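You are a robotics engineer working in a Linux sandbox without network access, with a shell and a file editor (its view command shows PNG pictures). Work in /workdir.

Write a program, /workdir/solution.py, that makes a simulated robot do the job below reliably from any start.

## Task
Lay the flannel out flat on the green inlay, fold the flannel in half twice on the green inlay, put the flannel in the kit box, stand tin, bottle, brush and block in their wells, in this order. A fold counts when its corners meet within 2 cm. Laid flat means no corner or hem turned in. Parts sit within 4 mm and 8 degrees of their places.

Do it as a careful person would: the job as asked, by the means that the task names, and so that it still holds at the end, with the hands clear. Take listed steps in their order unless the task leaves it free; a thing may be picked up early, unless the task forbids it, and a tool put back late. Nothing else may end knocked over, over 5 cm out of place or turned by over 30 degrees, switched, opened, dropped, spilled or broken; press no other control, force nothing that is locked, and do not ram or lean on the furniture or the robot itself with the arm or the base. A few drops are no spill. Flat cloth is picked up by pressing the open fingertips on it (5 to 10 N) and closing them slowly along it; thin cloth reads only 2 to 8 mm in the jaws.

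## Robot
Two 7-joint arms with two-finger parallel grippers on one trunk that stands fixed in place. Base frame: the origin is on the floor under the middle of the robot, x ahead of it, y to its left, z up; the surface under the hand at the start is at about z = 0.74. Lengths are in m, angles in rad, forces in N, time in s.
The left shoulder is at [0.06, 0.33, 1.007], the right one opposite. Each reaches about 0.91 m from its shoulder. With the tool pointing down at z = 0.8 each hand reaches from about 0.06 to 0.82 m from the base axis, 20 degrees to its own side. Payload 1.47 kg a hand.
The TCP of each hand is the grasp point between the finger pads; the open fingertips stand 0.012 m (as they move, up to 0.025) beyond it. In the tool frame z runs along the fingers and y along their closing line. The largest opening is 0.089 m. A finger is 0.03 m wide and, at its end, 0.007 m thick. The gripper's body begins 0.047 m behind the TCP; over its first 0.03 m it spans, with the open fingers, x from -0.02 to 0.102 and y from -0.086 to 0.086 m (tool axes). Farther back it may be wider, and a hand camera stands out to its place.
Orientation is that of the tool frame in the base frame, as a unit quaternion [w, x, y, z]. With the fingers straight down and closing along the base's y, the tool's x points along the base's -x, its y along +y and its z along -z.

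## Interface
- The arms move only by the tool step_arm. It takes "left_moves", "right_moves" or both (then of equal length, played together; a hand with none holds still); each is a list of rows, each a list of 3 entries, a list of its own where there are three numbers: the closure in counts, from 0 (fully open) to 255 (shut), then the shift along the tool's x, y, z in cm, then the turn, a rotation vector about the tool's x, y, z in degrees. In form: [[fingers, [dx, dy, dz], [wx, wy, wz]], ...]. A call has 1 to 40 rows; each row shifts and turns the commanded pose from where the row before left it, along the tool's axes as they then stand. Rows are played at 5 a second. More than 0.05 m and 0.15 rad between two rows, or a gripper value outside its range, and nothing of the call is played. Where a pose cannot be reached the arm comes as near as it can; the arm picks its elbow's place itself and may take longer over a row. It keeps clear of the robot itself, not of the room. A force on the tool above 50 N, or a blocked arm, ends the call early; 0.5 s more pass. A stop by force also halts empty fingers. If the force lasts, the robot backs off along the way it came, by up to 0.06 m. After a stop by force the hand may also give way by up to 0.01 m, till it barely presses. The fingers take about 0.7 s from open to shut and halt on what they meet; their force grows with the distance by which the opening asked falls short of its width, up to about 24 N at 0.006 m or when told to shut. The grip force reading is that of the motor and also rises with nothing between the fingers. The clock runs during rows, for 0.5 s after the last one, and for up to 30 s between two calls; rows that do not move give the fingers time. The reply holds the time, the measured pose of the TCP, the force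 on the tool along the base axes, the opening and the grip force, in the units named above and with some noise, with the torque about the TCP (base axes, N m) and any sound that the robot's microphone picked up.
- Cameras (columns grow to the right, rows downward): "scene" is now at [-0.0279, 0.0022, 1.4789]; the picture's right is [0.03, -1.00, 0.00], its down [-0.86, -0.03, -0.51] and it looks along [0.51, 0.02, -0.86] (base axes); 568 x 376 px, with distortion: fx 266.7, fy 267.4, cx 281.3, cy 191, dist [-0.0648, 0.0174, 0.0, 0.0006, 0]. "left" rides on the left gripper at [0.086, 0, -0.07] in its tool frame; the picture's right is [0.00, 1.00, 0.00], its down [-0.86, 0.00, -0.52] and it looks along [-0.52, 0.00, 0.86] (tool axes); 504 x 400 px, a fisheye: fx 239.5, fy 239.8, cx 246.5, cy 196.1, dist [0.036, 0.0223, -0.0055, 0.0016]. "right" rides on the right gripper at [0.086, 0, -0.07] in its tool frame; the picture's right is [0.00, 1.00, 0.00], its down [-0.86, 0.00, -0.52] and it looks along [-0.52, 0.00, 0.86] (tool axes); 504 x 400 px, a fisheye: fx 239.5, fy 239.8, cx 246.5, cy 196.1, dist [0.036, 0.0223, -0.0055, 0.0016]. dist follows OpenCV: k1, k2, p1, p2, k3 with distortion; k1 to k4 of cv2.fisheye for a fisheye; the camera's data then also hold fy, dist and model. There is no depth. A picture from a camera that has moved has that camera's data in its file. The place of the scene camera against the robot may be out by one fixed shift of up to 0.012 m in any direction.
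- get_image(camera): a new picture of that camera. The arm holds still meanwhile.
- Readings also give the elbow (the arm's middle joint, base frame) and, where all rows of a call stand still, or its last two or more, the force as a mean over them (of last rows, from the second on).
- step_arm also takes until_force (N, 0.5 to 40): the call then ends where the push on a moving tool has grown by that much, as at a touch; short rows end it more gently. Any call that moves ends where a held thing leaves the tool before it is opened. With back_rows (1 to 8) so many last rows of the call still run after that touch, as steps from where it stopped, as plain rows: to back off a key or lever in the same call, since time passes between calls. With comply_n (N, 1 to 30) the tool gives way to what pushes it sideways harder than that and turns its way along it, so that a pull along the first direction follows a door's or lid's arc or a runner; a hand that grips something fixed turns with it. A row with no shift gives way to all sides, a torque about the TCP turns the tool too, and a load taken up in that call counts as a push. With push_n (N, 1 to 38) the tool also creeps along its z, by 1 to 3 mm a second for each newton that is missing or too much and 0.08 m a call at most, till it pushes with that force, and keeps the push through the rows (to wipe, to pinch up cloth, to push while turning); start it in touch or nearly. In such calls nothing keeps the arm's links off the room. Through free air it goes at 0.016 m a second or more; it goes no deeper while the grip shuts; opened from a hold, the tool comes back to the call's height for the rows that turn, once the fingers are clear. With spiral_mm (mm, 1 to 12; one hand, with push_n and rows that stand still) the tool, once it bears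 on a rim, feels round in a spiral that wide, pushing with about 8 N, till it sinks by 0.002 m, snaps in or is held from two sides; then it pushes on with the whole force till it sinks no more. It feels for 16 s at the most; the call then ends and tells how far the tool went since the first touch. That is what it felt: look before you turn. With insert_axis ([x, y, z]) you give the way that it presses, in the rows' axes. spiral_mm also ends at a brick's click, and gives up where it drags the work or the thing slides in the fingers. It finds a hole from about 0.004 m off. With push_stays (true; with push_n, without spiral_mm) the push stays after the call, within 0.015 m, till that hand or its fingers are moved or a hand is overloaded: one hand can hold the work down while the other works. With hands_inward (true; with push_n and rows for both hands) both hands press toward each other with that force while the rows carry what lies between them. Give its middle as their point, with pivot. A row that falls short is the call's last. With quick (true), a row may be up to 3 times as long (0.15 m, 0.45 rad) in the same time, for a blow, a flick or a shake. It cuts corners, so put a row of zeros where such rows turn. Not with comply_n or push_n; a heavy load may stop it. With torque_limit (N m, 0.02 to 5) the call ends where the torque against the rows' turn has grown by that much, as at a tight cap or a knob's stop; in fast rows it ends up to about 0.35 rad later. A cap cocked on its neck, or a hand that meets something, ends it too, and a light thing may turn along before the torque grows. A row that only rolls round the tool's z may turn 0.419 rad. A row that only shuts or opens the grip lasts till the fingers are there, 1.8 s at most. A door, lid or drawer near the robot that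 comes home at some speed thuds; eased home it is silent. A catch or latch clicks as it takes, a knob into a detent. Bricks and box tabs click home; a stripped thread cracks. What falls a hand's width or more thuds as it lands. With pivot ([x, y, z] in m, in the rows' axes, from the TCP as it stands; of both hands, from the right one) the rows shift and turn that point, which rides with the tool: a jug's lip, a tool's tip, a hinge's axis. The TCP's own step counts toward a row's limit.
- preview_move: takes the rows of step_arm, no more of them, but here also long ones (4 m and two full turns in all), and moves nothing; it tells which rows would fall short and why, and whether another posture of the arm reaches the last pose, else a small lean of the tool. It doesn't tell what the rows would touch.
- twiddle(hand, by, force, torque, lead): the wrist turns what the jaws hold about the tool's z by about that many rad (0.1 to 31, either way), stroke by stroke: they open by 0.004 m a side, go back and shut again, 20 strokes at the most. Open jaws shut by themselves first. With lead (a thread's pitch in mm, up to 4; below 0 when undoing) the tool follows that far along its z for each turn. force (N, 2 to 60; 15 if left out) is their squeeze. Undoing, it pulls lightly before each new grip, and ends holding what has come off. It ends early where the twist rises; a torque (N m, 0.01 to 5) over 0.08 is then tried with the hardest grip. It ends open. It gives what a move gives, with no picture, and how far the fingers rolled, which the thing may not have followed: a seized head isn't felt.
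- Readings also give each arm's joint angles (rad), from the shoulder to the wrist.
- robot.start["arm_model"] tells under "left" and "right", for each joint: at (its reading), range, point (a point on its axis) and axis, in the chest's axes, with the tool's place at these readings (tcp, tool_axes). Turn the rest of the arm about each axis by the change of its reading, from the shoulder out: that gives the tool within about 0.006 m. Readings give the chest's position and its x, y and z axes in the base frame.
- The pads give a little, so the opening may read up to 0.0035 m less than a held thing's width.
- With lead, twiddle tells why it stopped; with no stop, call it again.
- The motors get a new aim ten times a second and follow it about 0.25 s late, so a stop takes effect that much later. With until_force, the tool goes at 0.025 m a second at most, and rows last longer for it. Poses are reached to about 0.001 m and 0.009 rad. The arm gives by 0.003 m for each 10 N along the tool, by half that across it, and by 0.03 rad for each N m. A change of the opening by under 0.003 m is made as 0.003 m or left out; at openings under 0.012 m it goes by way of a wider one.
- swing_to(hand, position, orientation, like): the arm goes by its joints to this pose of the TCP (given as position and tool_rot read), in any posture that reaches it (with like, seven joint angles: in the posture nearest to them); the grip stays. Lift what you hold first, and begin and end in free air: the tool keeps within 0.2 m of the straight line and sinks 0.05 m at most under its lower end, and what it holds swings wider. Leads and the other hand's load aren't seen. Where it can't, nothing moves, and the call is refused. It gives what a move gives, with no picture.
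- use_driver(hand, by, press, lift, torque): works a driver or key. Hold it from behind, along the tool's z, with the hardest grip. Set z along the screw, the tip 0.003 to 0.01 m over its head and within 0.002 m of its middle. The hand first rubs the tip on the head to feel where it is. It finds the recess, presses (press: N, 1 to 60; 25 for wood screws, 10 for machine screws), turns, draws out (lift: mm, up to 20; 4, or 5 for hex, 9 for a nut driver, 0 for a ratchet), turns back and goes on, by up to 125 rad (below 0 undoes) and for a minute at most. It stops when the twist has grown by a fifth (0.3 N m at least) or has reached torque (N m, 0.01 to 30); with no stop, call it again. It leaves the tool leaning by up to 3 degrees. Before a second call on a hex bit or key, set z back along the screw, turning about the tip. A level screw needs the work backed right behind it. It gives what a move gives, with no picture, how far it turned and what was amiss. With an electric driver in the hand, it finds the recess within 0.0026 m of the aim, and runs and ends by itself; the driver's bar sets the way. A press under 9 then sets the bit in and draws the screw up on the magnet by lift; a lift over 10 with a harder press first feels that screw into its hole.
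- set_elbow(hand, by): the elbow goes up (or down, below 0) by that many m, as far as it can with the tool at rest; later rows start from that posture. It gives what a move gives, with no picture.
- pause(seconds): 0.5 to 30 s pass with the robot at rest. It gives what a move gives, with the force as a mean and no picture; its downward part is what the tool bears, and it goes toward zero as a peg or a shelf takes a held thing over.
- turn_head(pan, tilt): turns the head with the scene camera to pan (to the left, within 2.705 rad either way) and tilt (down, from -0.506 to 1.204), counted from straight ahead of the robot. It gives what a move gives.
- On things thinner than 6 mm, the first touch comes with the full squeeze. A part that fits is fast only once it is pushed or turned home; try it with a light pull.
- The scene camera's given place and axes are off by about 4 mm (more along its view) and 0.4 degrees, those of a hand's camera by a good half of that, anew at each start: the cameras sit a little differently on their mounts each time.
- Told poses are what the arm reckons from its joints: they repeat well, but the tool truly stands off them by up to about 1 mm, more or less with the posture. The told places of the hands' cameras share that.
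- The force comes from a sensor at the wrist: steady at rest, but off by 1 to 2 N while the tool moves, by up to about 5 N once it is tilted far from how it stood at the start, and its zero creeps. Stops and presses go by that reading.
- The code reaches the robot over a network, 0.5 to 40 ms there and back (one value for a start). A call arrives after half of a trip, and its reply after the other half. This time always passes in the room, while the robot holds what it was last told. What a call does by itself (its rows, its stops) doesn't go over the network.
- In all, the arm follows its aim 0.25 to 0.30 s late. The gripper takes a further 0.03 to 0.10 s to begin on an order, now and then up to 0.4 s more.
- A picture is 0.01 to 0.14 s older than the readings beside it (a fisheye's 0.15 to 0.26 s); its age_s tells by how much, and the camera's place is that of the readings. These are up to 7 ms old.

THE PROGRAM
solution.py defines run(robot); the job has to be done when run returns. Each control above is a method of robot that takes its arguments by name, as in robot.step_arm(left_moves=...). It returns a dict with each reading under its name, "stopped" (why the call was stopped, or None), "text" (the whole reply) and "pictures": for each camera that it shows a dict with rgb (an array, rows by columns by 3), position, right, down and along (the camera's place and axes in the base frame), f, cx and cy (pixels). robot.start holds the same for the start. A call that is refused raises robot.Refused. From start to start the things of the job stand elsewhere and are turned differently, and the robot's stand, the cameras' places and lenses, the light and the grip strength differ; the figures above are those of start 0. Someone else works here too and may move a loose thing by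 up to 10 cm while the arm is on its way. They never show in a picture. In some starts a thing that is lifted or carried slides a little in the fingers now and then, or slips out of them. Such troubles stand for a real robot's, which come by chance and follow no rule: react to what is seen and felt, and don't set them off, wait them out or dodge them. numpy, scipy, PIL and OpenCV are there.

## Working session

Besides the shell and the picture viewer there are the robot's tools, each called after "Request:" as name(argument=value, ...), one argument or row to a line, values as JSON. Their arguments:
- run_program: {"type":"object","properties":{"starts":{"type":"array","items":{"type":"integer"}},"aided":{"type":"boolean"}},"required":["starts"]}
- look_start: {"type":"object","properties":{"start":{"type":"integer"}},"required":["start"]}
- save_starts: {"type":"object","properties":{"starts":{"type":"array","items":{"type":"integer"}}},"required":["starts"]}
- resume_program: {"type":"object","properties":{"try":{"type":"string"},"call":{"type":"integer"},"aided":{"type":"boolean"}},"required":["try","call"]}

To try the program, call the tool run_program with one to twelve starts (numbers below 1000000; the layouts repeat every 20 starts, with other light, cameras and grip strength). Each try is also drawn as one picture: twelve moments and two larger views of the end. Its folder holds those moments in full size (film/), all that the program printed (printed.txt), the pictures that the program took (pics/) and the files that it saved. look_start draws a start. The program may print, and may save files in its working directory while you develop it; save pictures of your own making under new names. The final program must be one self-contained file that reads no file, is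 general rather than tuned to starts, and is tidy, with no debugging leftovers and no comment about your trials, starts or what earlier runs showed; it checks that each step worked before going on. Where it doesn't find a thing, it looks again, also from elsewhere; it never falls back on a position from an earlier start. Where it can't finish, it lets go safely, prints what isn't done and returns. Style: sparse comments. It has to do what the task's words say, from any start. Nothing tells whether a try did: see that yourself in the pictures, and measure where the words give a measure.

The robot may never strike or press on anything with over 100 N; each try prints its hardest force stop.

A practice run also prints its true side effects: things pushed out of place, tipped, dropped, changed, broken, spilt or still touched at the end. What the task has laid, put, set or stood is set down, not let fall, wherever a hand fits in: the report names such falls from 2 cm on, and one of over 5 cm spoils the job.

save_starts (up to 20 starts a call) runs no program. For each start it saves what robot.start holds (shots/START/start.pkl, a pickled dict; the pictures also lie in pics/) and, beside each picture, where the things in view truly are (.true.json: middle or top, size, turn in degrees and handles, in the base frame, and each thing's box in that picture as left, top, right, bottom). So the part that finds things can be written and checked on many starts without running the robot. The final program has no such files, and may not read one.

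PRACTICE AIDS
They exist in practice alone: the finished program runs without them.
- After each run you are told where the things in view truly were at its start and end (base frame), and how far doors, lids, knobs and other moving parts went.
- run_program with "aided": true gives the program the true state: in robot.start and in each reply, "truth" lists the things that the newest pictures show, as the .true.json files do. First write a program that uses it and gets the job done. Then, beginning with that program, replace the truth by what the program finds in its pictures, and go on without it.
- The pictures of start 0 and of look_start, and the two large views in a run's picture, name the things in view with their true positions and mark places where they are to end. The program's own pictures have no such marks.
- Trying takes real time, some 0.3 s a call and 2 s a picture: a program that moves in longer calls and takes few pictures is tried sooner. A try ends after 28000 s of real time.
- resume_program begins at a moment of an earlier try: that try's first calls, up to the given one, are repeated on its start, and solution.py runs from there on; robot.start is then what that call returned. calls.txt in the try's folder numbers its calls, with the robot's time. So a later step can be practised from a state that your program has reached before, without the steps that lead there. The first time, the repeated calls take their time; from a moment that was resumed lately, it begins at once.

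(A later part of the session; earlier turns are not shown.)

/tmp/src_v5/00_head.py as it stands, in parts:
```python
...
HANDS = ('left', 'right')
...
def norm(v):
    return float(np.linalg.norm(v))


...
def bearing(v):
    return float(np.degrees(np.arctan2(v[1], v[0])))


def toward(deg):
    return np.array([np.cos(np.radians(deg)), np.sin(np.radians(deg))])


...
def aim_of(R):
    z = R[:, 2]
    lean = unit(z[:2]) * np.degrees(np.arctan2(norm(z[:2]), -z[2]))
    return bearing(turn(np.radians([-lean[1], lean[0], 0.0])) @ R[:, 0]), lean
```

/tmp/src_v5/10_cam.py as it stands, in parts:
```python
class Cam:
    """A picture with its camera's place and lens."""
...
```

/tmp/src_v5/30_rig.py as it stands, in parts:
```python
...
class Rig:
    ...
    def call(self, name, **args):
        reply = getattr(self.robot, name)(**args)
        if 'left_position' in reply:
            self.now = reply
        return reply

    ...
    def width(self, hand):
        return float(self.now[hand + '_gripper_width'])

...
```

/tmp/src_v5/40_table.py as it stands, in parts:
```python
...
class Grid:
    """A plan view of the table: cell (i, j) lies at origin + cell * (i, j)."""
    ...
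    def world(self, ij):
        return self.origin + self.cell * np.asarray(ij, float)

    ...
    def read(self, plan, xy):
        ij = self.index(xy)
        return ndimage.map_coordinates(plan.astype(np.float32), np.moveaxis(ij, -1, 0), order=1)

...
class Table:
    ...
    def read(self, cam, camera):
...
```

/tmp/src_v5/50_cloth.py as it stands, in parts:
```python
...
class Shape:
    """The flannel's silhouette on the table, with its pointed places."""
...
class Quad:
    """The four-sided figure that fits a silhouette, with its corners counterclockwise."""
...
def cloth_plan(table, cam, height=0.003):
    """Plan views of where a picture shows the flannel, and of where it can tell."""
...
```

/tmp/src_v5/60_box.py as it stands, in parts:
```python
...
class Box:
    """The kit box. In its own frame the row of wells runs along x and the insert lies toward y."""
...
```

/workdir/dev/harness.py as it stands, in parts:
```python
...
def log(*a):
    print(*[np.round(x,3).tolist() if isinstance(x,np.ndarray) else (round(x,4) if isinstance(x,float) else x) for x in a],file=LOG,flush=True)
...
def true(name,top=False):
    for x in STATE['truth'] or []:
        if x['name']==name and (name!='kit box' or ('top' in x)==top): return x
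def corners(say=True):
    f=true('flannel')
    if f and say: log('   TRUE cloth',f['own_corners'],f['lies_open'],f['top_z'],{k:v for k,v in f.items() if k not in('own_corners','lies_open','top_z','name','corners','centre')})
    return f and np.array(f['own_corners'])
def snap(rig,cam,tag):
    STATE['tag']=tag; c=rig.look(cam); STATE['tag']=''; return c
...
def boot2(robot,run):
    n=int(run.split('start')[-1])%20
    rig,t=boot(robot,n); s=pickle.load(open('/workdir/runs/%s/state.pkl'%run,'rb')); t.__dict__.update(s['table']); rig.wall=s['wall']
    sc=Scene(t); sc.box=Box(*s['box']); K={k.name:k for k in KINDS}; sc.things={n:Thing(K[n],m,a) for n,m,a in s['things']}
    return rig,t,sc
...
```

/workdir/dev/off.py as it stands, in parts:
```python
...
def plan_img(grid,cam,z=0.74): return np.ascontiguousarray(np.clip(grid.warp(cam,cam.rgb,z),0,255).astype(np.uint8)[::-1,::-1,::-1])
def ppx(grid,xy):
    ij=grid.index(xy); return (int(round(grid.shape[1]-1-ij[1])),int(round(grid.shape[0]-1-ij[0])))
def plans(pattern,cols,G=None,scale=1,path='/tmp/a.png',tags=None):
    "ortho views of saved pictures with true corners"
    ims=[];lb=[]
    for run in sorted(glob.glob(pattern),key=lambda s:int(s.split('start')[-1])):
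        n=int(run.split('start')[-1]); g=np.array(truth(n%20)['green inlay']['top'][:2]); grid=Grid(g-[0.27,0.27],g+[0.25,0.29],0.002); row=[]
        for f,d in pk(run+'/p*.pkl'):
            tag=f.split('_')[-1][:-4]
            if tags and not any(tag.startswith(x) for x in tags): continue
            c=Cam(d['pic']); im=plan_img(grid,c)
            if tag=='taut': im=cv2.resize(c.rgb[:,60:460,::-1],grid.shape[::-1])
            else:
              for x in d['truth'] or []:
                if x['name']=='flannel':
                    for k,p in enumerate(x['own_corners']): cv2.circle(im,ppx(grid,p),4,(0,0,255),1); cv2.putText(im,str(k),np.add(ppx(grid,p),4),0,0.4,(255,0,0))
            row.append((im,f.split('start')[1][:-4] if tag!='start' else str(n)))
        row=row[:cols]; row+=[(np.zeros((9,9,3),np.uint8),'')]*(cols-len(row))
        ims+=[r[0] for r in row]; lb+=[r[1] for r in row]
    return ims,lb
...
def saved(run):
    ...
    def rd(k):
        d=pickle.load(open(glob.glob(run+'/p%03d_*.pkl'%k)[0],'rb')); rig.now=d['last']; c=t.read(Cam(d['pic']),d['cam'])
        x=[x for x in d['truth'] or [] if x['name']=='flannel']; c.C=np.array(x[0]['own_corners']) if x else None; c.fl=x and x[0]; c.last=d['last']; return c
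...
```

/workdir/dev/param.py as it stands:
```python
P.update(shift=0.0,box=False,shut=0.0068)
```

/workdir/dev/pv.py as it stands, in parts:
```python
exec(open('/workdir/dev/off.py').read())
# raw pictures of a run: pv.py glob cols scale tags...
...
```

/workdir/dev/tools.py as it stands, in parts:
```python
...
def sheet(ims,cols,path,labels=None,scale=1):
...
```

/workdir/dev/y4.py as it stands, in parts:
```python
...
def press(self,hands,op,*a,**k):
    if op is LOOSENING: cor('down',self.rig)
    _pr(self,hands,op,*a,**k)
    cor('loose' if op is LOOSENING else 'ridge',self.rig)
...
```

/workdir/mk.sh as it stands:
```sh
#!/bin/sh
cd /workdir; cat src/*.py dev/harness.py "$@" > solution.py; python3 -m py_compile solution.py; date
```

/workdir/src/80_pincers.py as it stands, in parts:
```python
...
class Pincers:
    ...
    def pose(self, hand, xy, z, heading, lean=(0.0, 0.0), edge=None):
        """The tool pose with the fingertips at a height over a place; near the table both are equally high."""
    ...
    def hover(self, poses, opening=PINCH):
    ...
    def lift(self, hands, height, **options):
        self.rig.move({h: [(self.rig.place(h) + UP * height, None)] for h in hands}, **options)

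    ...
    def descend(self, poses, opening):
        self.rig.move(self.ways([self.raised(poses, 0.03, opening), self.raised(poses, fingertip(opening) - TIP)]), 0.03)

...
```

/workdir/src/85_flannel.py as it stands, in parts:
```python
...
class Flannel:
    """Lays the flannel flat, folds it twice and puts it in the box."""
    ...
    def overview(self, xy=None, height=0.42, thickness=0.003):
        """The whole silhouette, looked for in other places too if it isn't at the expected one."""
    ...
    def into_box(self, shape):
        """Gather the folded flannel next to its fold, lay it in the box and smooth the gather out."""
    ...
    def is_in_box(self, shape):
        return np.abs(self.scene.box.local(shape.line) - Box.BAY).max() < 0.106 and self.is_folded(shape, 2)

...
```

```bash
cd /workdir; cat src/40_table.py src/10_cam.py
```

```text
WALL_MARGIN = 0.012


class Grid:
    """A plan view of the table: cell (i, j) lies at origin + cell * (i, j)."""

    def __init__(self, low, high, cell):
        self.origin, self.cell = np.array(low[:2], float), cell
        self.shape = tuple(np.ceil((np.array(high[:2]) - self.origin) / cell).astype(int))
        self.xy = self.world(np.stack(np.indices(self.shape), -1))

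    def world(self, ij):
        return self.origin + self.cell * np.asarray(ij, float)

    def index(self, xy):
        return (np.asarray(xy)[..., :2] - self.origin) / self.cell

    def warp(self, cam, image, z, fill=0.0):
        px = cam.project(np.dstack([self.xy, np.full(self.shape, z)])).astype(np.float32)
        return cv2.remap(image.astype(np.float32), px[..., 0], px[..., 1], cv2.INTER_LINEAR,
                         borderMode=cv2.BORDER_CONSTANT, borderValue=(fill,) * 4)

    def read(self, plan, xy):
        ij = self.index(xy)
        return ndimage.map_coordinates(plan.astype(np.float32), np.moveaxis(ij, -1, 0), order=1)

    def outline(self, mask):
        found, _ = cv2.findContours(mask.astype(np.uint8), cv2.RETR_EXTERNAL, cv2.CHAIN_APPROX_NONE)
        return self.world(max(found, key=cv2.contourArea)[:, 0, ::-1])


def disc(radius):
    r = int(np.ceil(radius))
    return (np.hypot(*np.mgrid[-r:r + 1, -r:r + 1]) <= radius + 0.01).astype(np.uint8)


def grow(mask, radius):
    return cv2.dilate(mask.astype(np.uint8), disc(radius)) > 0


def shrink(mask, radius):
    return cv2.erode(mask.astype(np.uint8), disc(radius)) > 0


def largest(mask):
    labels, n = ndimage.label(mask)
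    if n == 0:
        return mask
    return labels == 1 + np.argmax(np.bincount(labels.ravel())[1:])


def tints(cam, balance=(0.0, 0.0), blur=0.7):
    """Per pixel: log red/green and log blue/green less a camera's cast, and the brightness."""
    rgb = cv2.GaussianBlur(cam.rgb.astype(np.float32), (0, 0), blur)
    logs = np.log(rgb + 4)
    return logs[..., 0] - logs[..., 1] - balance[0], logs[..., 2] - logs[..., 1] - balance[1], rgb.max(-1)


def own_gripper(cam, p, R, opening):
    """The pixels of a hand camera that its gripper or the lens' rim may cover."""
    rows, cols = np.indices((cam.h, cam.w))
    hidden = np.uint8((np.hypot(cols - cam.c[0], rows - cam.c[1]) > 1.1 * cam.f[0]) | (rows - cam.c[1] > 138))
    profile = np.array([(0, 0.001), (0.009, 0.001), (0, -0.055), (0.03, -0.045), (0.06, -0.06)])
    profile += (opening / 2 - 0.0007, fingertip(opening))
    for side in (-1, 1):
        finger = np.array([(x, side * y, z) for x in (-0.016, 0.016) for y, z in profile])
        cv2.fillConvexPoly(hidden, cv2.convexHull(np.int32(np.round(cam.project(p + finger @ R.T)))), 1)
    return hidden > 0


class Table:
    """The table top with the green inlay, and each camera's colour cast measured on the inlay."""

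    def __init__(self, rig):
        self.rig = rig
        self.z = 0.74
        rig.ceiling = self.z + 0.1
        self.balance = {}
        self.mount = {}

    def weigh(self, cam, camera):
        red, blue, value = tints(cam, blur=2.0)
        usable = (value > 50) & ~cam.hidden
        if camera in HANDS:
            xy = cam.on_plane(np.moveaxis(np.indices((cam.h, cam.w))[::-1], 0, -1), self.z)[..., :2]
            usable &= np.all((xy > self.low) & (xy < self.high), -1)
        if usable.sum() > 3000:
            green = largest(usable & (red < np.percentile(red[usable], 2) + 0.06))
            self.balance[camera] = (float(np.median(red[green])), float(np.median(blue[green])))

    def read(self, cam, camera):
        cam.mounted(self.mount.get(camera, np.zeros(6)))
        cam.hidden = np.zeros((cam.h, cam.w), bool)
        if camera in HANDS:
            cam.hidden = own_gripper(cam, self.rig.place(camera), self.rig.axes(camera), self.rig.width(camera))
        if camera not in self.balance:
            self.weigh(cam, camera)
        cam.cast = self.balance.get(camera, self.balance['scene'])
        cam.red, cam.blue, cam.value = tints(cam, cam.cast)
        wood = np.hypot(cam.red - 0.45, cam.blue + 0.29) < 0.06
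        green = (np.hypot(cam.red, cam.blue) < 0.06) & ~cam.hidden
        cam.level = cam.value / np.median(np.r_[cam.value[wood], 1.25 * cam.value[green], 160.0])
        return cam

    def look(self, camera):
        return self.read(self.rig.look(camera), camera)

    def on_inlay(self, xy, margin=0.0):
        return bool(np.all(xy[:2] > self.low + margin) and np.all(xy[:2] < self.high - margin))

    def vantage(self, hand, xy, height, heading, lean=13.0):
        """The pose that puts a hand's camera at a height over a place."""
        eye = at(xy + 0.1 * height * toward(heading), self.z + height)
        return self.rig.reach(hand, lambda R: eye - R @ EYE, heading, lean * toward(heading))

    def parking(self, hand):
        side = SIDES[hand]
        p = at((max(self.mid[0] - 0.1, 0.4), self.mid[1] - 0.04 + side * 0.35), self.z + 0.25)
        return self.rig.reach(hand, lambda R: p, side * 30.0)

    def park(self, *hands):
        return self.rig.fly({h: [(*self.parking(h), 0.04)] for h in hands or HANDS})

    def view(self, hand, xy, height, heading, lean=13.0, opening=0.0887):
        """A picture of a place from a hand's camera, or None if the hand can't get there."""
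        try:
            pose = self.vantage(hand, xy, height, heading, lean)
        except Unreachable:
            return None
        return self.look(hand) if self.rig.fly({hand: [(*pose, opening)]}) else None

    def survey(self, cam):
        """Find the inlay and the table's right end, where the wall stands, in a scene picture."""
        grid = Grid((0.1, -1.0), (1.2, 0.8), 0.004)
        green = grid.warp(cam, (np.abs(cam.red) < 0.09) & (np.abs(cam.blue) < 0.1) & (cam.value > 40), self.z) > 0.5
        green = largest(grow(shrink(green, 2), 2))
        if green.sum() * grid.cell ** 2 < 0.08:
            return False
        points = grid.xy[green]
        low, high = points.min(0), points.max(0)
        if np.any(high - low < 0.42) or np.any(high - low > 0.56):
            return False
        self.low, self.high, self.mid = low, high, (low + high) / 2
        wood = grid.warp(cam, (cam.red > 0.3) & (cam.blue < -0.14), self.z) > 0.5
        wood = grow(shrink(wood, 2), 2)[np.abs(grid.xy[:, 0, 0] - self.mid[0]) < 0.24]
        self.rig.wall = float(np.percentile(grid.xy[0, wood[wood.any(1)].argmax(1), 1], 20)) + WALL_MARGIN
        self.grid = Grid((self.low[0] - 0.06, self.rig.wall), self.high + (0.12, 0.2), 0.002)
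        return True

    def find(self):
        """Survey the table from the start's picture, or else with the hands aside and the head turned about."""
        cam = Cam(self.rig.now['pictures']['scene'])
        for pan, tilt in ((0.2, 1.0), (-0.15, 0.9), (0.45, 0.9), (0.0, 0.75), (0.0, 1.2)):
            if self.survey(self.read(cam, 'scene')):
                return
            self.balance.clear()
            for hand in HANDS:
                self.rig.fly({hand: [(np.array([0.33, 0.36 * SIDES[hand], self.z + 0.3]), aim(0))]})
            self.rig.call('turn_head', pan=pan, tilt=tilt)
            cam = self.rig.look('scene')
        raise Trouble('the green inlay is not to be seen')

    def border(self, cam):
        """Pixels on the inlay's border, and the side that each lies on: near, right, far, left."""
        offsets = np.arange(-0.035, 0.0351, 0.0005)
        rgb = (cam.rgb / 255.0) ** 2.2
        warmth = rgb[..., 0] - rgb[..., 1] * np.exp(2.2 * cam.cast[0])
        pixels, sides = [], []
        for side in range(4):
            axis, out = side % 2, np.eye(3)[side % 2] * (1 if side > 1 else -1)
            run = np.arange(self.low[1 - axis] + 0.03, self.high[1 - axis] - 0.03, 0.006)
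            spots = np.full((len(run), 3), self.z)
            spots[:, axis], spots[:, 1 - axis] = (self.high if side > 1 else self.low)[axis], run
            lines = spots[:, None] + offsets[:, None] * out
            red, warm, hidden = cam.sample(cam.red, lines), cam.sample(warmth, lines), cam.sample(cam.hidden, lines, 1.0)
            for line, tint, level, unseen in zip(lines, red, warm, hidden):
                i = int(np.argmax(tint > 0.22))
                if not 14 <= i < len(offsets) - 16 or unseen[i - 14:i + 16].any():
                    continue
                if np.abs(tint[i - 14:i - 8]).max() < 0.1 and tint[i + 8:i + 16].min() > 0.34:
                    low, high = level[i - 12:i - 8].mean(), level[i + 8:i + 12].mean()
                    share = np.clip((level[i - 8:i + 9] - low) / (high - low), -0.1, 1.1)
                    pixels.append(cam.project(line[i + 8] - out * 0.0005 * (share.sum() - 0.5)))
                    sides.append(side)
        return np.reshape(pixels, (-1, 2)), np.array(sides, int)

    def fit_mounts(self, cams):
        """The hand cameras' mount errors under which the inlay's border is one rectangle in all pictures."""
        seen = [(HANDS.index(hand), cam, *self.border(cam)) for hand, cam in cams]
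        seen = [(k, cam, cam.rays(px) @ cam.rot, sides) for k, cam, px, sides in seen if len(sides) > 10]
        scale = np.r_[[0.002] * 3, [0.004] * 3]
        rough = np.r_[self.low - self.mid, self.high - self.mid, 0.0]

        def misfit(v):
            parts = [v[:12], (v[12:] - rough) / 0.02]
            for k, cam, rays, sides in seen:
                cam.mounted(v[6 * k:6 * k + 6] * scale)
                d = rays @ cam.rot.T
                distance = (self.z - cam.pos[2]) / d[:, 2]
                xy = ((cam.pos + d * distance[:, None])[:, :2] - self.mid) @ turn(UP * v[16])[:2, :2]
                off = xy[np.arange(len(sides)), sides % 2] - v[12:16][sides]
                parts.append(off * -d[:, 2] / (0.002 * distance + 0.0004))
            return np.concatenate(parts)

        best = optimize.least_squares(misfit, np.r_[np.zeros(12), rough], loss='soft_l1').x
        self.mount.update(left=best[:6] * scale, right=best[6:12] * scale)
        self.rig.wall += (best[13] + best[15]) / 2
        self.low, self.high = self.mid + best[12:14], self.mid + best[14:16]
        self.mid = (self.low + self.high) / 2

    def calibrate(self):
        cams = []
        self.park()
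        for hand in HANDS:
            middle, corner = self.mid + (-0.05, SIDES[hand] * 0.06), self.mid + (-0.2, SIDES[hand] * 0.19)
            az = self.rig.azimuth(hand, corner)
            views = [(middle, 0.42, 0), (middle, 0.42, -90), *[(corner, 0.23, az + a) for a in (-140, -50, 45, 135)],
                     (middle, 0.42, 90)]
            cams += [(hand, cam) for cam in (self.view(hand, *view) for view in views) if cam]
            self.park(hand)
        self.fit_mounts(cams)


class Cam:
    """A picture with its camera's place and lens."""

    def __init__(self, pic):
        self.rgb = np.ascontiguousarray(pic['rgb'])
        self.pos = np.array(pic['position'], float)
        axes = np.array([pic['right'], pic['down'], pic['along']], float).T
        u, _, vt = np.linalg.svd(axes)
        self.rot = u @ vt
        self.told = (self.pos, self.rot)
        self.f = np.array([pic['f'], pic.get('fy', pic['f'])], float)
        self.c = np.array([pic['cx'], pic['cy']], float)
        self.k = np.zeros(5)
        dist = np.array(pic.get('dist', []), float)
        self.k[:len(dist)] = dist
        self.fisheye = pic.get('model') == 'fisheye'
        self.h, self.w = self.rgb.shape[:2]

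    def mounted(self, error):
        """Move the camera by its mount's error: a shift and a turn in the camera's own axes."""
        self.pos = self.told[0] + self.told[1] @ error[:3]
        self.rot = self.told[1] @ turn(error[3:])
        return self

    def sample(self, image, pts, fill=0.0):
        px = self.project(pts)
        return ndimage.map_coordinates(image.astype(np.float32), [px[..., 1], px[..., 0]], order=1, cval=fill)

    def project(self, pts):
        q = (np.asarray(pts, float) - self.pos) @ self.rot
        k = self.k
        if self.fisheye:
            r = np.hypot(q[..., 0], q[..., 1]) + 1e-12
            t = np.minimum(np.arctan2(r, q[..., 2]), 1.6)
            t2 = t * t
            xy = q[..., :2] * (t * (1 + t2 * (k[0] + t2 * (k[1] + t2 * (k[2] + t2 * k[3])))) / r)[..., None]
        else:
            z = np.maximum(q[..., 2], 1e-3)
            x, y = q[..., 0] / z, q[..., 1] / z
            r2 = np.minimum(x * x + y * y, 4.0)
            s = 1 + r2 * (k[0] + r2 * (k[1] + r2 * k[4]))
            xy = np.stack([x * s + 2 * k[2] * x * y + k[3] * (r2 + 2 * x * x),
                           y * s + k[2] * (r2 + 2 * y * y) + 2 * k[3] * x * y], -1)
        return xy * self.f + self.c

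    def rays(self, px):
        px = np.asarray(px, float)
        xy = (px - self.c) / self.f
        k = self.k
        if self.fisheye:
            rd = np.linalg.norm(xy, axis=-1) + 1e-12
            t = rd.copy()
            for _ in range(12):
                t2 = t * t
                t = rd / (1 + t2 * (k[0] + t2 * (k[1] + t2 * (k[2] + t2 * k[3]))))
            d = np.concatenate([xy * (np.sin(t) / rd)[..., None], np.cos(t)[..., None]], -1)
        else:
            u = cv2.undistortPoints(xy.reshape(-1, 1, 2), np.eye(3), k).reshape(xy.shape)
            d = np.concatenate([u, np.ones_like(u[..., :1])], -1)
            d /= np.linalg.norm(d, axis=-1, keepdims=True)
        return d @ self.rot.T

    def on_plane(self, px, z):
        d = self.rays(px)
        return self.pos + d * ((z - self.pos[2]) / np.minimum(d[..., 2], -1e-3))[..., None]
```

```bash
cd /workdir; cat > dev/cn.py <<'E'
exec(open('/workdir/dev/off.py').read())
# close-up ortho of folded stacks: cn.py run:call[:staterun] ...
ims=[];lb=[]
for a in sys.argv[1:]:
    p=a.split(':'); run=glob.glob('runs/'+p[0]+'*')[0]; st=glob.glob('runs/'+(p[2] if len(p)>2 else p[0])+'*')[0]
    t,_=saved(st); d=pickle.load(open(glob.glob(run+'/p%03d_*.pkl'%int(p[1]))[0],'rb')); t.rig.now=d['last']; c=t.read(Cam(d['pic']),d['cam'])
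    x=[x for x in d['truth'] or [] if x['name']=='flannel']; C=np.array(x[0]['own_corners']); m=C.mean(0)[:2]+(0.075,-0.075)
    g=Grid(m-0.12,m+0.12,0.0005); z=C[:,2].mean(); im=plan_img(g,c,z)
    for k,q in enumerate(C): cv2.circle(im,ppx(g,q),3,(0,0,255),1); cv2.putText(im,str(k),np.add(ppx(g,q),4),0,0.4,(255,0,0))
    mask=cloth_plan(t,c,z-0.74)[0]
    if mask.any():
        s=Shape(t.grid,mask); cv2.polylines(im,[np.int32([ppx(g,q) for q in Quad(s).corners])],True,(255,0,255),1)
        for q in s.line: cv2.circle(im,ppx(g,q),0,(0,0,0),1)
    ims.append(im); lb.append(a)
sheet(ims,min(3,len(ims)),'/tmp/a.png',lb,1)
E
python dev/cn.py 058:22:048_start47 059:$(ls runs/059_start47/p*over.pkl | tail -1 | sed 's/.*p0*\([0-9]*\)_over.pkl/\1/'):048_start47 056:$(ls runs/056_start47/p*over.pkl | head -2| tail -1 | sed 's/.*p0*\([0-9]*\)_over.pkl/\1/'):048_start47
```

```text
(no output)
```

View /tmp/a.png

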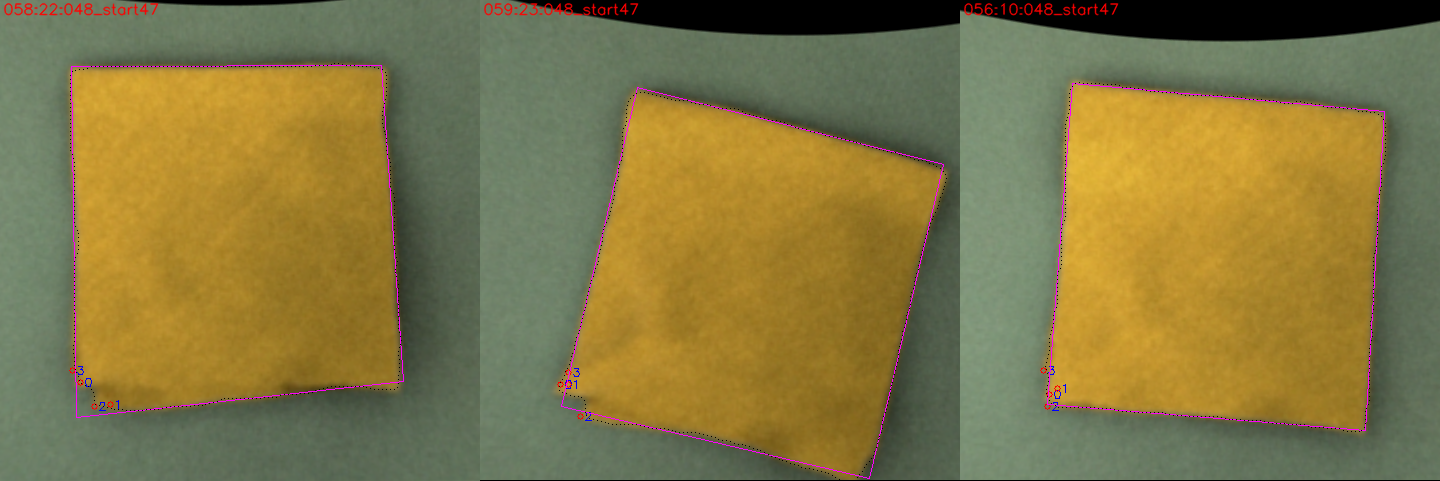

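```bash
cd /workdir
cat > dev/z1.py <<'E'
# square the stack's corner
P=dict(run='048_start47',W=0.042,close=0.015,depth=0.005,F=4,n=1,box=False)
exec(open('/workdir/dev/param.py').read())
def cor(tag,rig=None,cams=('left',)):
    for c in cams if rig else (): snap(rig,c,tag)
    f=true('flannel')
    if not f: log(tag,None); return
    C=np.array(f['own_corners']); log('C',tag,'xy %.0f'%(1e3*max(norm((a-b)[:2]) for a in C for b in C)),np.round(1e3*(C-(0,0,.74))).astype(int).tolist(),'top',f['top_z'],[rig.width(h) for h in HANDS] if rig else ''); return C
def jog(fl,shape,close):
    hands,rig=fl.hands,fl.rig; q=Quad(shape); k=int(np.argmax(q.outward@toward(135))); w=-q.outward[k]; W=P['W']
    xy=q.corners[k]+(np.sqrt(2)*P['depth']+W/2-0.015)*w
    poses={'left':hands.pose('left',xy,0.005,bearing(w))}
    log('JOG',q.corners[k],bearing(w),q.gaps[k],aim_of(poses['left'][1]))
    hands.hover(poses,W); hands.descend(poses,W)
    hands.press(['left'],[W,W,W,*np.linspace(W,W-close,int(close/0.0035)+1)[1:],W-close],P['F']); cor('closed',rig)
    hands.lift(['left'],0.06)
def run(robot):
    rig,t,sc=boot2(robot,P['run']); fl=Flannel(sc); hands=fl.hands; log(P)
    shape=fl.overview(np.array([0.465,0.15]),0.26,0.006); cor('start')
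    for i in range(P['n']):
        jog(fl,shape,P['close']); shape=fl.overview(shape.mid,0.26,0.006); cor('after')
    if P['box']:
        fl.into_box(shape); shape=fl.overview(sc.box.world(Box.BAY),0.3,0.016); cor('box'); fl.is_in_box(shape)
    print(*[l for l in open('log.txt') if not l.startswith(('#','   ','{','C before'))],sep='')
E
echo "P.update(n=2)" > dev/param.py; ./mk.sh dev/h2.py dev/z1.py
```

```text
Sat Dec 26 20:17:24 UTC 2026
```

Request:
resume_program(
  try="058_start47",
  call=125,
  aided=true,
)

```text
start 47: the program ran to its end; ended at 247 s after 19 calls; force stops 0; side effects: none; picture: runs/060_start47/film.png
truly, at the start (base frame, m): flannel middle [0.433, 0.14, 0.756], its own corners [[0.543, 0.164, 0.741], [0.435, 0.138, 0.741], [0.283, 0.102, 0.741], [0.439, 0.207, 0.741]], 25% lying open; green inlay top [0.47, 0.15, 0.74], turned -90.0 degrees; kit box top [0.402, -0.146, 0.746], turned 175.0 degrees; kit box middle [0.4, -0.179, 0.755], turned 175.0 degrees; polish tin middle [0.594, -0.255, 0.763], turned -42.0 degrees; cleaner bottle middle [0.598, -0.379, 0.751], turned -172.0 degrees; round brush middle [0.594, -0.171, 0.773], turned -83.0 degrees; buffing block middle [0.576, -0.051, 0.752], turned 109.0 degrees; small goods board middle [0.598, -0.207, 0.743], turned -83.0 degrees
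truly, at the end (base frame, m): flannel middle [0.462, 0.153, 0.744], its own corners [[0.389, 0.229, 0.749], [0.378, 0.218, 0.744], [0.378, 0.221, 0.741], [0.392, 0.228, 0.742]], 26% lying open; green inlay top [0.47, 0.15, 0.74], turned -90.0 degrees; kit box top [0.402, -0.146, 0.746], turned 175.0 degrees; kit box middle [0.4, -0.179, 0.755], turned 175.0 degrees; polish tin middle [0.594, -0.255, 0.763], turned -42.0 degrees; cleaner bottle middle [0.598, -0.379, 0.751], turned -172.0 degrees; round brush middle [0.594, -0.171, 0.773], turned -83.0 degrees; buffing block middle [0.576, -0.051, 0.752], turned 109.0 degrees; small goods board middle [0.598, -0.207, 0.743], turned -83.0 degrees
C start xy 25 [[390, 227, 8], [379, 212, 7], [378, 220, 1], [396, 231, 4]] top 0.767 
JOG [0.372, 0.229] -41.7395 0.0136 (-41.73945014094257, array([0., 0.]))
C closed xy 12 [[393, 227, 6], [385, 218, 4], [386, 223, 2], [392, 225, 0]] top 0.766 [0.0269, 0.0403]
C after xy 18 [[391, 228, 10], [379, 216, 6], [379, 221, 1], [393, 228, 2]] top 0.766 
JOG [0.376, 0.226] -41.7569 0.0078 (-41.75686129484979, array([0., 0.]))
C closed xy 13 [[391, 228, 7], [382, 219, 4], [381, 222, 1], [391, 225, 0]] top 0.763 [0.0275, 0.0403]
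C after xy 17 [[389, 229, 9], [378, 218, 4], [378, 221, 1], [392, 228, 2]] top 0.764
```

```bash
cd /workdir; python dev/pv.py '060_*' 3 0.9 closed over
```

```text
(no output)
```

View /tmp/a.png

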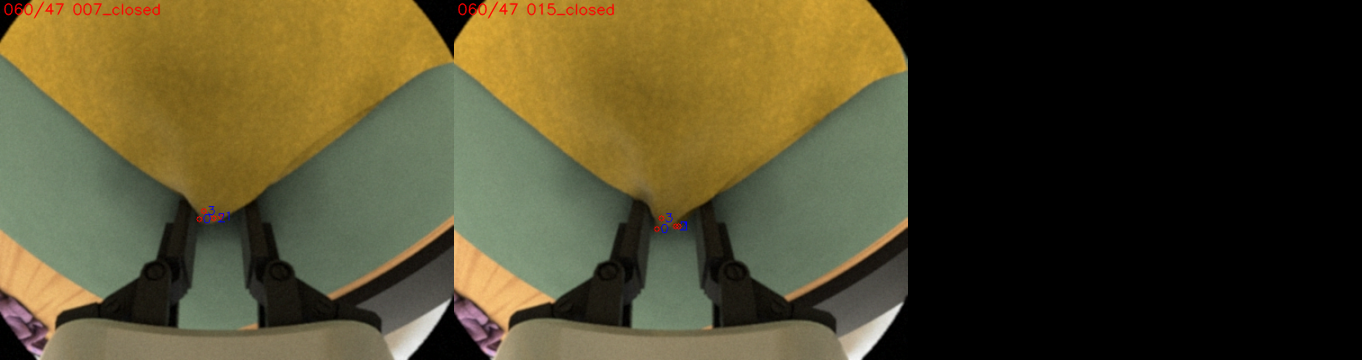

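```bash
cd /workdir; echo "P.update(n=1,W=0.048,close=0.028,box=True)" > dev/param.py; ./mk.sh dev/h2.py dev/z1.py
```

```text
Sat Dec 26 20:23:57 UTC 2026
```

Request:
resume_program(
  try="058_start47",
  call=125,
  aided=true,
)

```text
start 47: the program ran to its end; ended at 278 s after 26 calls; force stops 0; side effects: none; picture: runs/061_start47/film.png
truly, at the start (base frame, m): flannel middle [0.433, 0.14, 0.756], its own corners [[0.543, 0.164, 0.741], [0.435, 0.138, 0.741], [0.283, 0.102, 0.741], [0.439, 0.207, 0.741]], 25% lying open; green inlay top [0.47, 0.15, 0.74], turned -90.0 degrees; kit box top [0.402, -0.146, 0.746], turned 175.0 degrees; kit box middle [0.4, -0.179, 0.755], turned 175.0 degrees; polish tin middle [0.594, -0.255, 0.763], turned -42.0 degrees; cleaner bottle middle [0.598, -0.379, 0.751], turned -172.0 degrees; round brush middle [0.594, -0.171, 0.773], turned -83.0 degrees; buffing block middle [0.576, -0.051, 0.752], turned 109.0 degrees; small goods board middle [0.598, -0.207, 0.743], turned -83.0 degrees
truly, at the end (base frame, m): flannel middle [0.394, -0.15, 0.752], its own corners [[0.325, -0.074, 0.754], [0.316, -0.084, 0.755], [0.316, -0.079, 0.751], [0.329, -0.074, 0.748]], 22% lying open; green inlay top [0.47, 0.15, 0.74], turned -90.0 degrees; kit box top [0.402, -0.146, 0.746], turned 175.0 degrees; kit box middle [0.4, -0.179, 0.755], turned 175.0 degrees; polish tin middle [0.594, -0.255, 0.763], turned -42.0 degrees; cleaner bottle middle [0.598, -0.379, 0.751], turned -172.0 degrees; round brush middle [0.594, -0.171, 0.773], turned -83.0 degrees; buffing block middle [0.576, -0.051, 0.752], turned 109.0 degrees; small goods board middle [0.598, -0.207, 0.743], turned -83.0 degrees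; purple t-shirt middle [0.463, 0.73, 0.772], its own corners (two of the hem, then the upper outer ends) [[0.384, 0.725, 0.741], [0.456, 0.734, 0.741], [0.512, 0.631, 0.741], [0.408, 0.806, 0.741]], the middle of its top edge [0.547, 0.707, 0.745], 20% lying open
C start xy 25 [[390, 227, 8], [379, 212, 7], [378, 220, 1], [396, 231, 4]] top 0.767 
JOG [0.373, 0.229] -42.0022 0.0132 (-42.00223644749062, array([0., 0.]))
C closed xy 9 [[387, 224, 5], [384, 215, 10], [385, 222, 7], [388, 220, 1]] top 0.763 [0.0204, 0.0403]
C after xy 15 [[385, 228, 10], [378, 218, 9], [378, 221, 3], [390, 227, 2]] top 0.762 
C box xy 16 [[325, -74, 14], [316, -84, 15], [316, -79, 11], [329, -74, 8]] top 0.773
```

```bash
cd /workdir; grep -h VIEW runs/060*/log.txt runs/061*/log.txt; grep -h INBOX runs/061*/log.txt; for r in runs/053_*; do echo $r; grep -B3 '^FLATTEN' $r/log.txt | grep VIEW | tail -1; done; grep -A6 'NOTE diag' runs/05[0-3]*/log.txt runs/04*/log.txt | head -0; python - <<'E'
import glob,re
for f in sorted(glob.glob('/workdir/runs/04[5-9]*/log.txt')+glob.glob('/workdir/runs/05[0-3]*/log.txt')):
    L=[l for l in open(f) if l.startswith(('VIEW','NOTE diag'))]
    for i,l in enumerate(L):
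        if l.startswith('NOTE diag') and i+1<len(L): print(f[14:26],l.strip(),'\n  ',L[i-1].strip()[5:],'\n  ',L[i+1].strip()[5:])
E
```

```text
runs/053_start60
VIEW 101 area 1.02 sides [312, 311, 312, 313] diag [444, 439] blunt 4 stray 5 | open 0.99 d [313, 314, 317, 314, 449, 441] tuck FR,FL,NL,NR [3, 2, 1, 4]
runs/053_start61
VIEW 89 area 1.00 sides [312, 311, 310, 308] diag [440, 438] blunt 4 stray 4 | open 0.98 d [311, 313, 312, 311, 444, 439] tuck FR,FL,NL,NR [3, 1, 4, 4]
runs/053_start62
VIEW 118 area 1.02 sides [311, 317, 314, 308] diag [444, 440] blunt 3 stray 7 | open 0.98 d [315, 309, 308, 312, 448, 431] tuck FR,FL,NL,NR [6, 10, 9, 2]
runs/053_start63
VIEW 112 area 1.00 sides [309, 309, 309, 311] diag [441, 434] blunt 3 stray 5 | open 0.97 d [312, 309, 315, 313, 446, 437] tuck FR,FL,NL,NR [0, 3, 4, 5]
runs/053_start64
runs/053_start65
VIEW 156 area 1.01 sides [310, 314, 315, 304] diag [437, 442] blunt 4 stray 11 | open 0.98 d [316, 308, 316, 314, 446, 441] tuck FR,FL,NL,NR [1, 11, 1, 2]
runs/053_start66
runs/053_start67
VIEW 138 area 1.01 sides [307, 312, 316, 310] diag [444, 435] blunt 5 stray 4 | open 0.96 d [311, 305, 310, 314, 446, 431] tuck FR,FL,NL,NR [3, 0, 4, 5]
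runs/053_start68
VIEW 120 area 1.01 sides [316, 310, 306, 311] diag [444, 435] blunt 7 stray 6 | open 0.98 d [309, 310, 309, 302, 448, 421] tuck FR,FL,NL,NR [9, 1, 6, 4]
runs/053_start69
VIEW 150 area 0.98 sides [304, 307, 311, 306] diag [439, 430] blunt 7 stray 8 | open 0.95 d [309, 308, 313, 303, 447, 425] tuck FR,FL,NL,NR [5, 6, 5, 3]
runs/053_start70
VIEW 125 area 1.02 sides [311, 315, 317, 306] diag [439, 443] blunt 6 stray 11 | open 0.97 d [310, 299, 314, 314, 444, 431] tuck FR,FL,NL,NR [4, 12, 7, 1]
runs/053_start71
047_start20/ NOTE diag 134 12 
   135 area 0.88 sides [267, 304, 281, 314] diag [428, 398] blunt 11 stray 8 | open 0.85 d [272, 230, 315, 252, 410, 344] tuck FR,FL,NL,NR [2, 2, 52, 27] 
   151 area 0.91 sides [269, 314, 288, 315] diag [425, 415] blunt 7 stray 5 | open 0.89 d [277, 237, 317, 261, 408, 363] tuck FR,FL,NL,NR [1, 3, 50, 26]
047_start20/ NOTE diag 134 7 
   248 area 0.99 sides [308, 317, 308, 310] diag [446, 432] blunt 38 stray 27 | open 0.96 d [262, 265, 310, 310, 441, 362] tuck FR,FL,NL,NR [8, 2, 74, 7] 
   261 area 0.98 sides [310, 298, 313, 313] diag [437, 435] blunt 31 stray 22 | open 0.95 d [261, 262, 314, 310, 434, 371] tuck FR,FL,NL,NR [2, 5, 67, 5]
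047_start20/ NOTE diag 44 7 
   317 area 0.98 sides [305, 310, 310, 307] diag [430, 441] blunt 37 stray 25 | open 0.95 d [266, 260, 311, 308, 433, 370] tuck FR,FL,NL,NR [1, 4, 70, 1] 
   332 area 1.00 sides [305, 311, 316, 312] diag [446, 433] blunt 33 stray 24 | open 0.96 d [270, 264, 314, 313, 446, 366] tuck FR,FL,NL,NR [0, 2, 66, 3]
047_start20/ NOTE diag 134 7 
   332 area 1.00 sides [305, 311, 316, 312] diag [446, 433] blunt 33 stray 24 | open 0.96 d [270, 264, 314, 313, 446, 366] tuck FR,FL,NL,NR [0, 2, 66, 3] 
   345 area 0.99 sides [307, 311, 311, 310] diag [435, 441] blunt 35 stray 25 | open 0.95 d [268, 263, 313, 311, 438, 373] tuck FR,FL,NL,NR [0, 3, 68, 0]
047_start20/ NOTE diag 46 7 
   384 area 0.98 sides [315, 305, 305, 310] diag [431, 443] blunt 38 stray 26 | open 0.96 d [264, 266, 313, 309, 437, 371] tuck FR,FL,NL,NR [1, 4, 73, 2] 
   397 area 0.99 sides [313, 307, 309, 313] diag [444, 434] blunt 35 stray 24 | open 0.97 d [268, 267, 315, 312, 447, 366] tuck FR,FL,NL,NR [2, 1, 69, 0]
047_start20/ NOTE diag 137 7 
   397 area 0.99 sides [313, 307, 309, 313] diag [444, 434] blunt 35 stray 24 | open 0.97 d [268, 267, 315, 312, 447, 366] tuck FR,FL,NL,NR [2, 1, 69, 0] 
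   410 area 1.00 sides [312, 310, 311, 312] diag [439, 442] blunt 36 stray 25 | open 0.96 d [268, 266, 314, 312, 442, 372] tuck FR,FL,NL,NR [0, 2, 69, 0]
047_start24/ NOTE diag 135 10 
   134 area 1.00 sides [310, 310, 307, 311] diag [448, 426] blunt 6 stray 4 | open 0.96 d [305, 308, 306, 313, 446, 426] tuck FR,FL,NL,NR [0, 3, 4, 4] 
   147 area 1.02 sides [311, 314, 314, 314] diag [447, 440] blunt 6 stray 5 | open 0.98 d [314, 312, 310, 313, 444, 439] tuck FR,FL,NL,NR [1, 4, 0, 3]
047_start26/ NOTE diag 124 8 
   217 area 0.98 sides [314, 309, 292, 314] diag [443, 425] blunt 18 stray 12 | open 0.95 d [305, 310, 292, 304, 433, 424] tuck FR,FL,NL,NR [6, 16, 13, 4] 
   225 area 0.98 sides [314, 308, 292, 314] diag [444, 424] blunt 19 stray 13 | open 0.95 d [305, 310, 292, 304, 433, 424] tuck FR,FL,NL,NR [7, 17, 14, 4]
047_start26/ NOTE diag 122 10 
   250 area 0.99 sides [311, 308, 300, 312] diag [447, 424] blunt 18 stray 13 | open 0.96 d [307, 309, 296, 307, 435, 426] tuck FR,FL,NL,NR [2, 20, 15, 3] 
   265 area 0.98 sides [308, 316, 309, 294] diag [435, 432] blunt 15 stray 14 | open 0.95 d [309, 309, 293, 309, 445, 417] tuck FR,FL,NL,NR [4, 17, 16, 3]
047_start27/ NOTE diag 138 8 
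   195 area 1.00 sides [308, 309, 311, 310] diag [446, 429] blunt 4 stray 6 | open 0.96 d [308, 308, 300, 313, 427, 442] tuck FR,FL,NL,NR [4, 2, 3, 5] 
   207 area 0.99 sides [305, 311, 314, 305] diag [438, 435] blunt 4 stray 5 | open 0.96 d [314, 309, 300, 311, 436, 436] tuck FR,FL,NL,NR [3, 2, 4, 1]
047_start29/ NOTE diag 146 9 
   141 area 0.97 sides [309, 302, 298, 319] diag [443, 425] blunt 28 stray 20 | open 0.94 d [285, 261, 308, 304, 440, 375] tuck FR,FL,NL,NR [3, 11, 47, 6] 
   153 area 0.99 sides [316, 304, 303, 315] diag [440, 435] blunt 27 stray 19 | open 0.96 d [286, 267, 314, 310, 440, 388] tuck FR,FL,NL,NR [2, 12, 45, 4]
047_start32/ NOTE diag 137 10 
   103 area 1.00 sides [307, 312, 308, 316] diag [451, 428] blunt 10 stray 9 | open 0.95 d [303, 309, 307, 310, 446, 422] tuck FR,FL,NL,NR [8, 3, 2, 3] 
   118 area 1.02 sides [312, 315, 312, 315] diag [447, 439] blunt 6 stray 4 | open 0.98 d [309, 312, 312, 315, 445, 438] tuck FR,FL,NL,NR [5, 4, 4, 1]
047_start36/ NOTE diag 135 10 
   110 area 0.99 sides [305, 308, 311, 315] diag [450, 426] blunt 18 stray 13 | open 0.96 d [310, 313, 292, 274, 450, 386] tuck FR,FL,NL,NR [41, 1, 1, 5] 
   125 area 1.02 sides [317, 315, 307, 313] diag [444, 441] blunt 20 stray 15 | open 0.99 d [315, 317, 296, 276, 448, 401] tuck FR,FL,NL,NR [42, 0, 0, 5]
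047_start38/ NOTE diag 145 10 
   153 area 0.98 sides [313, 310, 305, 306] diag [447, 425] blunt 22 stray 16 | open 0.95 d [275, 274, 314, 310, 446, 379] tuck FR,FL,NL,NR [1, 1, 47, 2] 
   169 area 1.01 sides [314, 313, 308, 313] diag [439, 443] blunt 24 stray 16 | open 0.98 d [275, 282, 314, 314, 441, 394] tuck FR,FL,NL,NR [1, 2, 50, 0]
047_start39/ NOTE diag 137 9 
   143 area 0.99 sides [305, 315, 306, 306] diag [445, 426] blunt 10 stray 8 | open 0.95 d [312, 308, 294, 298, 446, 411] tuck FR,FL,NL,NR [18, 4, 3, 7] 
   155 area 1.02 sides [310, 315, 313, 315] diag [445, 441] blunt 12 stray 9 | open 0.98 d [314, 313, 303, 300, 446, 424] tuck FR,FL,NL,NR [19, 3, 3, 4]
047_start39/ NOTE diag 41 7 
   267 area 1.00 sides [305, 315, 312, 312] diag [445, 434] blunt 5 stray 4 | open 0.96 d [313, 307, 304, 302, 444, 422] tuck FR,FL,NL,NR [7, 4, 4, 8] 
   277 area 1.02 sides [312, 315, 316, 309] diag [443, 442] blunt 3 stray 5 | open 0.98 d [315, 311, 309, 308, 445, 434] tuck FR,FL,NL,NR [3, 1, 4, 7]
048_start41/ NOTE diag 137 8 
   97 area 1.00 sides [309, 309, 312, 311] diag [447, 431] blunt 6 stray 5 | open 0.98 d [306, 307, 312, 316, 449, 428] tuck FR,FL,NL,NR [1, 2, 2, 4] 
   110 area 1.02 sides [313, 315, 313, 313] diag [445, 442] blunt 4 stray 5 | open 0.99 d [315, 315, 314, 316, 450, 442] tuck FR,FL,NL,NR [1, 2, 1, 4]
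048_start47/ NOTE diag 139 11 
   78 area 0.98 sides [311, 306, 305, 309] diag [449, 422] blunt 6 stray 5 | open 0.95 d [307, 306, 312, 298, 446, 418] tuck FR,FL,NL,NR [3, 1, 1, 8] 
   90 area 1.02 sides [315, 312, 311, 314] diag [447, 439] blunt 6 stray 5 | open 0.98 d [313, 312, 316, 308, 446, 437] tuck FR,FL,NL,NR [3, 0, 1, 6]
048_start54/ NOTE diag 136 9 
   90 area 0.98 sides [310, 306, 304, 309] diag [445, 424] blunt 4 stray 5 | open 0.94 d [311, 310, 303, 303, 447, 421] tuck FR,FL,NL,NR [5, 2, 5, 5] 
   102 area 1.01 sides [308, 310, 312, 313] diag [444, 435] blunt 3 stray 6 | open 0.98 d [312, 312, 312, 311, 447, 435] tuck FR,FL,NL,NR [2, 2, 3, 5]
048_start57/ NOTE diag 136 11 
   77 area 0.98 sides [305, 314, 306, 303] diag [448, 420] blunt 8 stray 7 | open 0.93 d [307, 301, 306, 297, 442, 414] tuck FR,FL,NL,NR [3, 1, 4, 7] 
   89 area 1.02 sides [311, 316, 311, 311] diag [446, 438] blunt 5 stray 4 | open 0.98 d [311, 313, 311, 304, 442, 435] tuck FR,FL,NL,NR [4, 0, 2, 4]
048_start58/ NOTE diag 135 10 
   143 area 1.00 sides [313, 310, 311, 310] diag [451, 427] blunt 4 stray 5 | open 0.96 d [310, 307, 312, 302, 446, 424] tuck FR,FL,NL,NR [5, 7, 8, 1] 
   156 area 1.03 sides [313, 314, 316, 313] diag [447, 441] blunt 4 stray 5 | open 0.99 d [311, 313, 316, 314, 446, 441] tuck FR,FL,NL,NR [5, 4, 2, 3]
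053_start60/ NOTE diag 140 10 
   89 area 0.98 sides [306, 304, 311, 305] diag [444, 422] blunt 3 stray 6 | open 0.95 d [300, 307, 310, 314, 448, 422] tuck FR,FL,NL,NR [2, 2, 0, 6] 
   101 area 1.02 sides [312, 311, 312, 313] diag [444, 439] blunt 4 stray 5 | open 0.99 d [313, 314, 317, 314, 449, 441] tuck FR,FL,NL,NR [3, 2, 1, 4]
053_start61/ NOTE diag 138 9 
   76 area 0.98 sides [308, 305, 307, 306] diag [443, 423] blunt 4 stray 5 | open 0.94 d [301, 309, 307, 308, 444, 421] tuck FR,FL,NL,NR [3, 2, 5, 3] 
   89 area 1.00 sides [312, 311, 310, 308] diag [440, 438] blunt 4 stray 4 | open 0.98 d [311, 313, 312, 311, 444, 439] tuck FR,FL,NL,NR [3, 1, 4, 4]
053_start62/ NOTE diag 47 8 
   108 area 0.99 sides [307, 312, 312, 305] diag [446, 428] blunt 4 stray 6 | open 0.95 d [309, 301, 306, 308, 448, 417] tuck FR,FL,NL,NR [3, 10, 9, 1] 
   118 area 1.02 sides [311, 317, 314, 308] diag [444, 440] blunt 3 stray 7 | open 0.98 d [315, 309, 308, 312, 448, 431] tuck FR,FL,NL,NR [6, 10, 9, 2]
053_start63/ NOTE diag 139 9 
   99 area 0.97 sides [307, 303, 308, 305] diag [443, 422] blunt 7 stray 8 | open 0.95 d [312, 297, 315, 306, 446, 423] tuck FR,FL,NL,NR [0, 2, 6, 7] 
   112 area 1.00 sides [309, 309, 309, 311] diag [441, 434] blunt 3 stray 5 | open 0.97 d [312, 309, 315, 313, 446, 437] tuck FR,FL,NL,NR [0, 3, 4, 5]
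053_start65/ NOTE diag 150 7 
   143 area 0.99 sides [310, 309, 309, 305] diag [441, 430] blunt 3 stray 10 | open 0.96 d [312, 307, 313, 310, 447, 431] tuck FR,FL,NL,NR [2, 10, 1, 1] 
   156 area 1.01 sides [310, 314, 315, 304] diag [437, 442] blunt 4 stray 11 | open 0.98 d [316, 308, 316, 314, 446, 441] tuck FR,FL,NL,NR [1, 11, 1, 2]
053_start70/ NOTE diag 136 7 
   112 area 1.00 sides [305, 312, 317, 303] diag [443, 431] blunt 6 stray 10 | open 0.95 d [298, 294, 309, 314, 445, 414] tuck FR,FL,NL,NR [5, 9, 12, 4] 
   125 area 1.02 sides [311, 315, 317, 306] diag [439, 443] blunt 6 stray 11 | open 0.97 d [310, 299, 314, 314, 444, 431] tuck FR,FL,NL,NR [4, 12, 7, 1]
053_start71/ NOTE diag 49 8 
   192 area 1.00 sides [297, 313, 314, 312] diag [429, 444] blunt 7 stray 12 | open 0.95 d [308, 307, 310, 311, 439, 436] tuck FR,FL,NL,NR [6, 14, 1, 0] 
   202 area 0.99 sides [295, 311, 316, 311] diag [435, 436] blunt 5 stray 11 | open 0.95 d [313, 308, 307, 314, 447, 432] tuck FR,FL,NL,NR [5, 12, 1, 2]
```

```bash
cd /workdir; cat mk.sh; grep -n "VIEW" dev/*.py | cut -c1-80; ls runs/060_start47 runs/061_start47; grep -v '^#' runs/061_start47/log.txt; head -3 dev/h2.py dev/h3.py | cut -c1-150
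```

```text
#!/bin/sh
cd /workdir; cat src/*.py dev/harness.py "$@" > solution.py; python3 -m py_compile solution.py; date
dev/c.py:6:    calls=[int(l.split()[1]) for l in open(run+'/log.txt') if l.start
dev/e16.py:9:            if t.view(h,xy,height,hd) is None: log('NO VIEW',h,xy,h
dev/e16.py:14:        if t.view('right',xy,height,hd) is None: log('NO VIEW',tag
dev/g1.py:10:            v=[k for k in range(i) if L[k].startswith('VIEW')]
dev/h3.py:13:wrapm(Flannel,'overview',lambda s,r,*a:log('VIEW',STATE['n'],qs(r),
dev/k.py:7:    L=open(run+'/log.txt').read().split('\n'); calls=[int(l.split()[1
dev/k2.py:7:    calls=[int(l.split()[1]) for l in open(run+'/log.txt') if l.star
dev/sp.py:6:    L=[l for l in open(run+'/log.txt') if l.startswith(('VIEW','SPRE
dev/w.py:7:    calls=[int(l.split()[1]) for l in open(run+'/log.txt') if l.start
dev/y1.py:31:    print(*[l for l in open('log.txt') if not l.startswith(('#','  
dev/y2.py:63:    print(*[l for l in open('log.txt') if not l.startswith(('#','  
runs/060_start47:
calls.txt
film
film.png
log.txt
p003_left.pkl
p007_closed.pkl
p011_left.pkl
p015_closed.pkl
p019_left.pkl
pics
printed.txt
solution.py

runs/061_start47:
calls.txt
film
film.png
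log.txt
p003_left.pkl
p007_closed.pkl
p011_left.pkl
p013_left.pkl
p014_right.pkl
p020_right.pkl
p026_right.pkl
pics
printed.txt
solution.py
{'run': '048_start47', 'W': 0.048, 'close': 0.028, 'depth': 0.005, 'F': 4, 'n': 1, 'box': True}
C start xy 25 [[390, 227, 8], [379, 212, 7], [378, 220, 1], [396, 231, 4]] top 0.767 
JOG [0.373, 0.229] -42.0022 0.0132 (-42.00223644749062, array([0., 0.]))
C closed xy 9 [[387, 224, 5], [384, 215, 10], [385, 222, 7], [388, 220, 1]] top 0.763 [0.0204, 0.0403]
C after xy 15 [[385, 228, 10], [378, 218, 9], [378, 221, 3], [390, 227, 2]] top 0.762 
   SHORT {'left': 0.006, 'right': 0.008} ["left joints allow a turn about the tool's z of: [5.585, -1.745]", "right joints allow a turn about the tool's z of: [1.396, -5.934]"] [0.117, 0.265, 0.089, 2.368, 0.49, 0.496, 1.391] [0.422, 0.668, 0.34, 1.805, -0.002, 0.539, 2.196]
C box xy 16 [[325, -74, 14], [316, -84, 15], [316, -79, 11], [329, -74, 8]] top 0.773 
==> dev/h2.py <==
FULL={'tin':'polish tin','bottle':'cleaner bottle','brush':'round brush','block':'buffing block'}
def cmp(th):
    x=th and true(FULL[th.kind.name])

==> dev/h3.py <==
def qs(s):
    q=Quad(s); return 'area %.2f sides %s diag %s blunt %.0f stray %.0f'%(s.area/SIDE**2,np.round(q.sides*1e3).astype(int).tolist(),np.round(q.diagona
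def tc():
```

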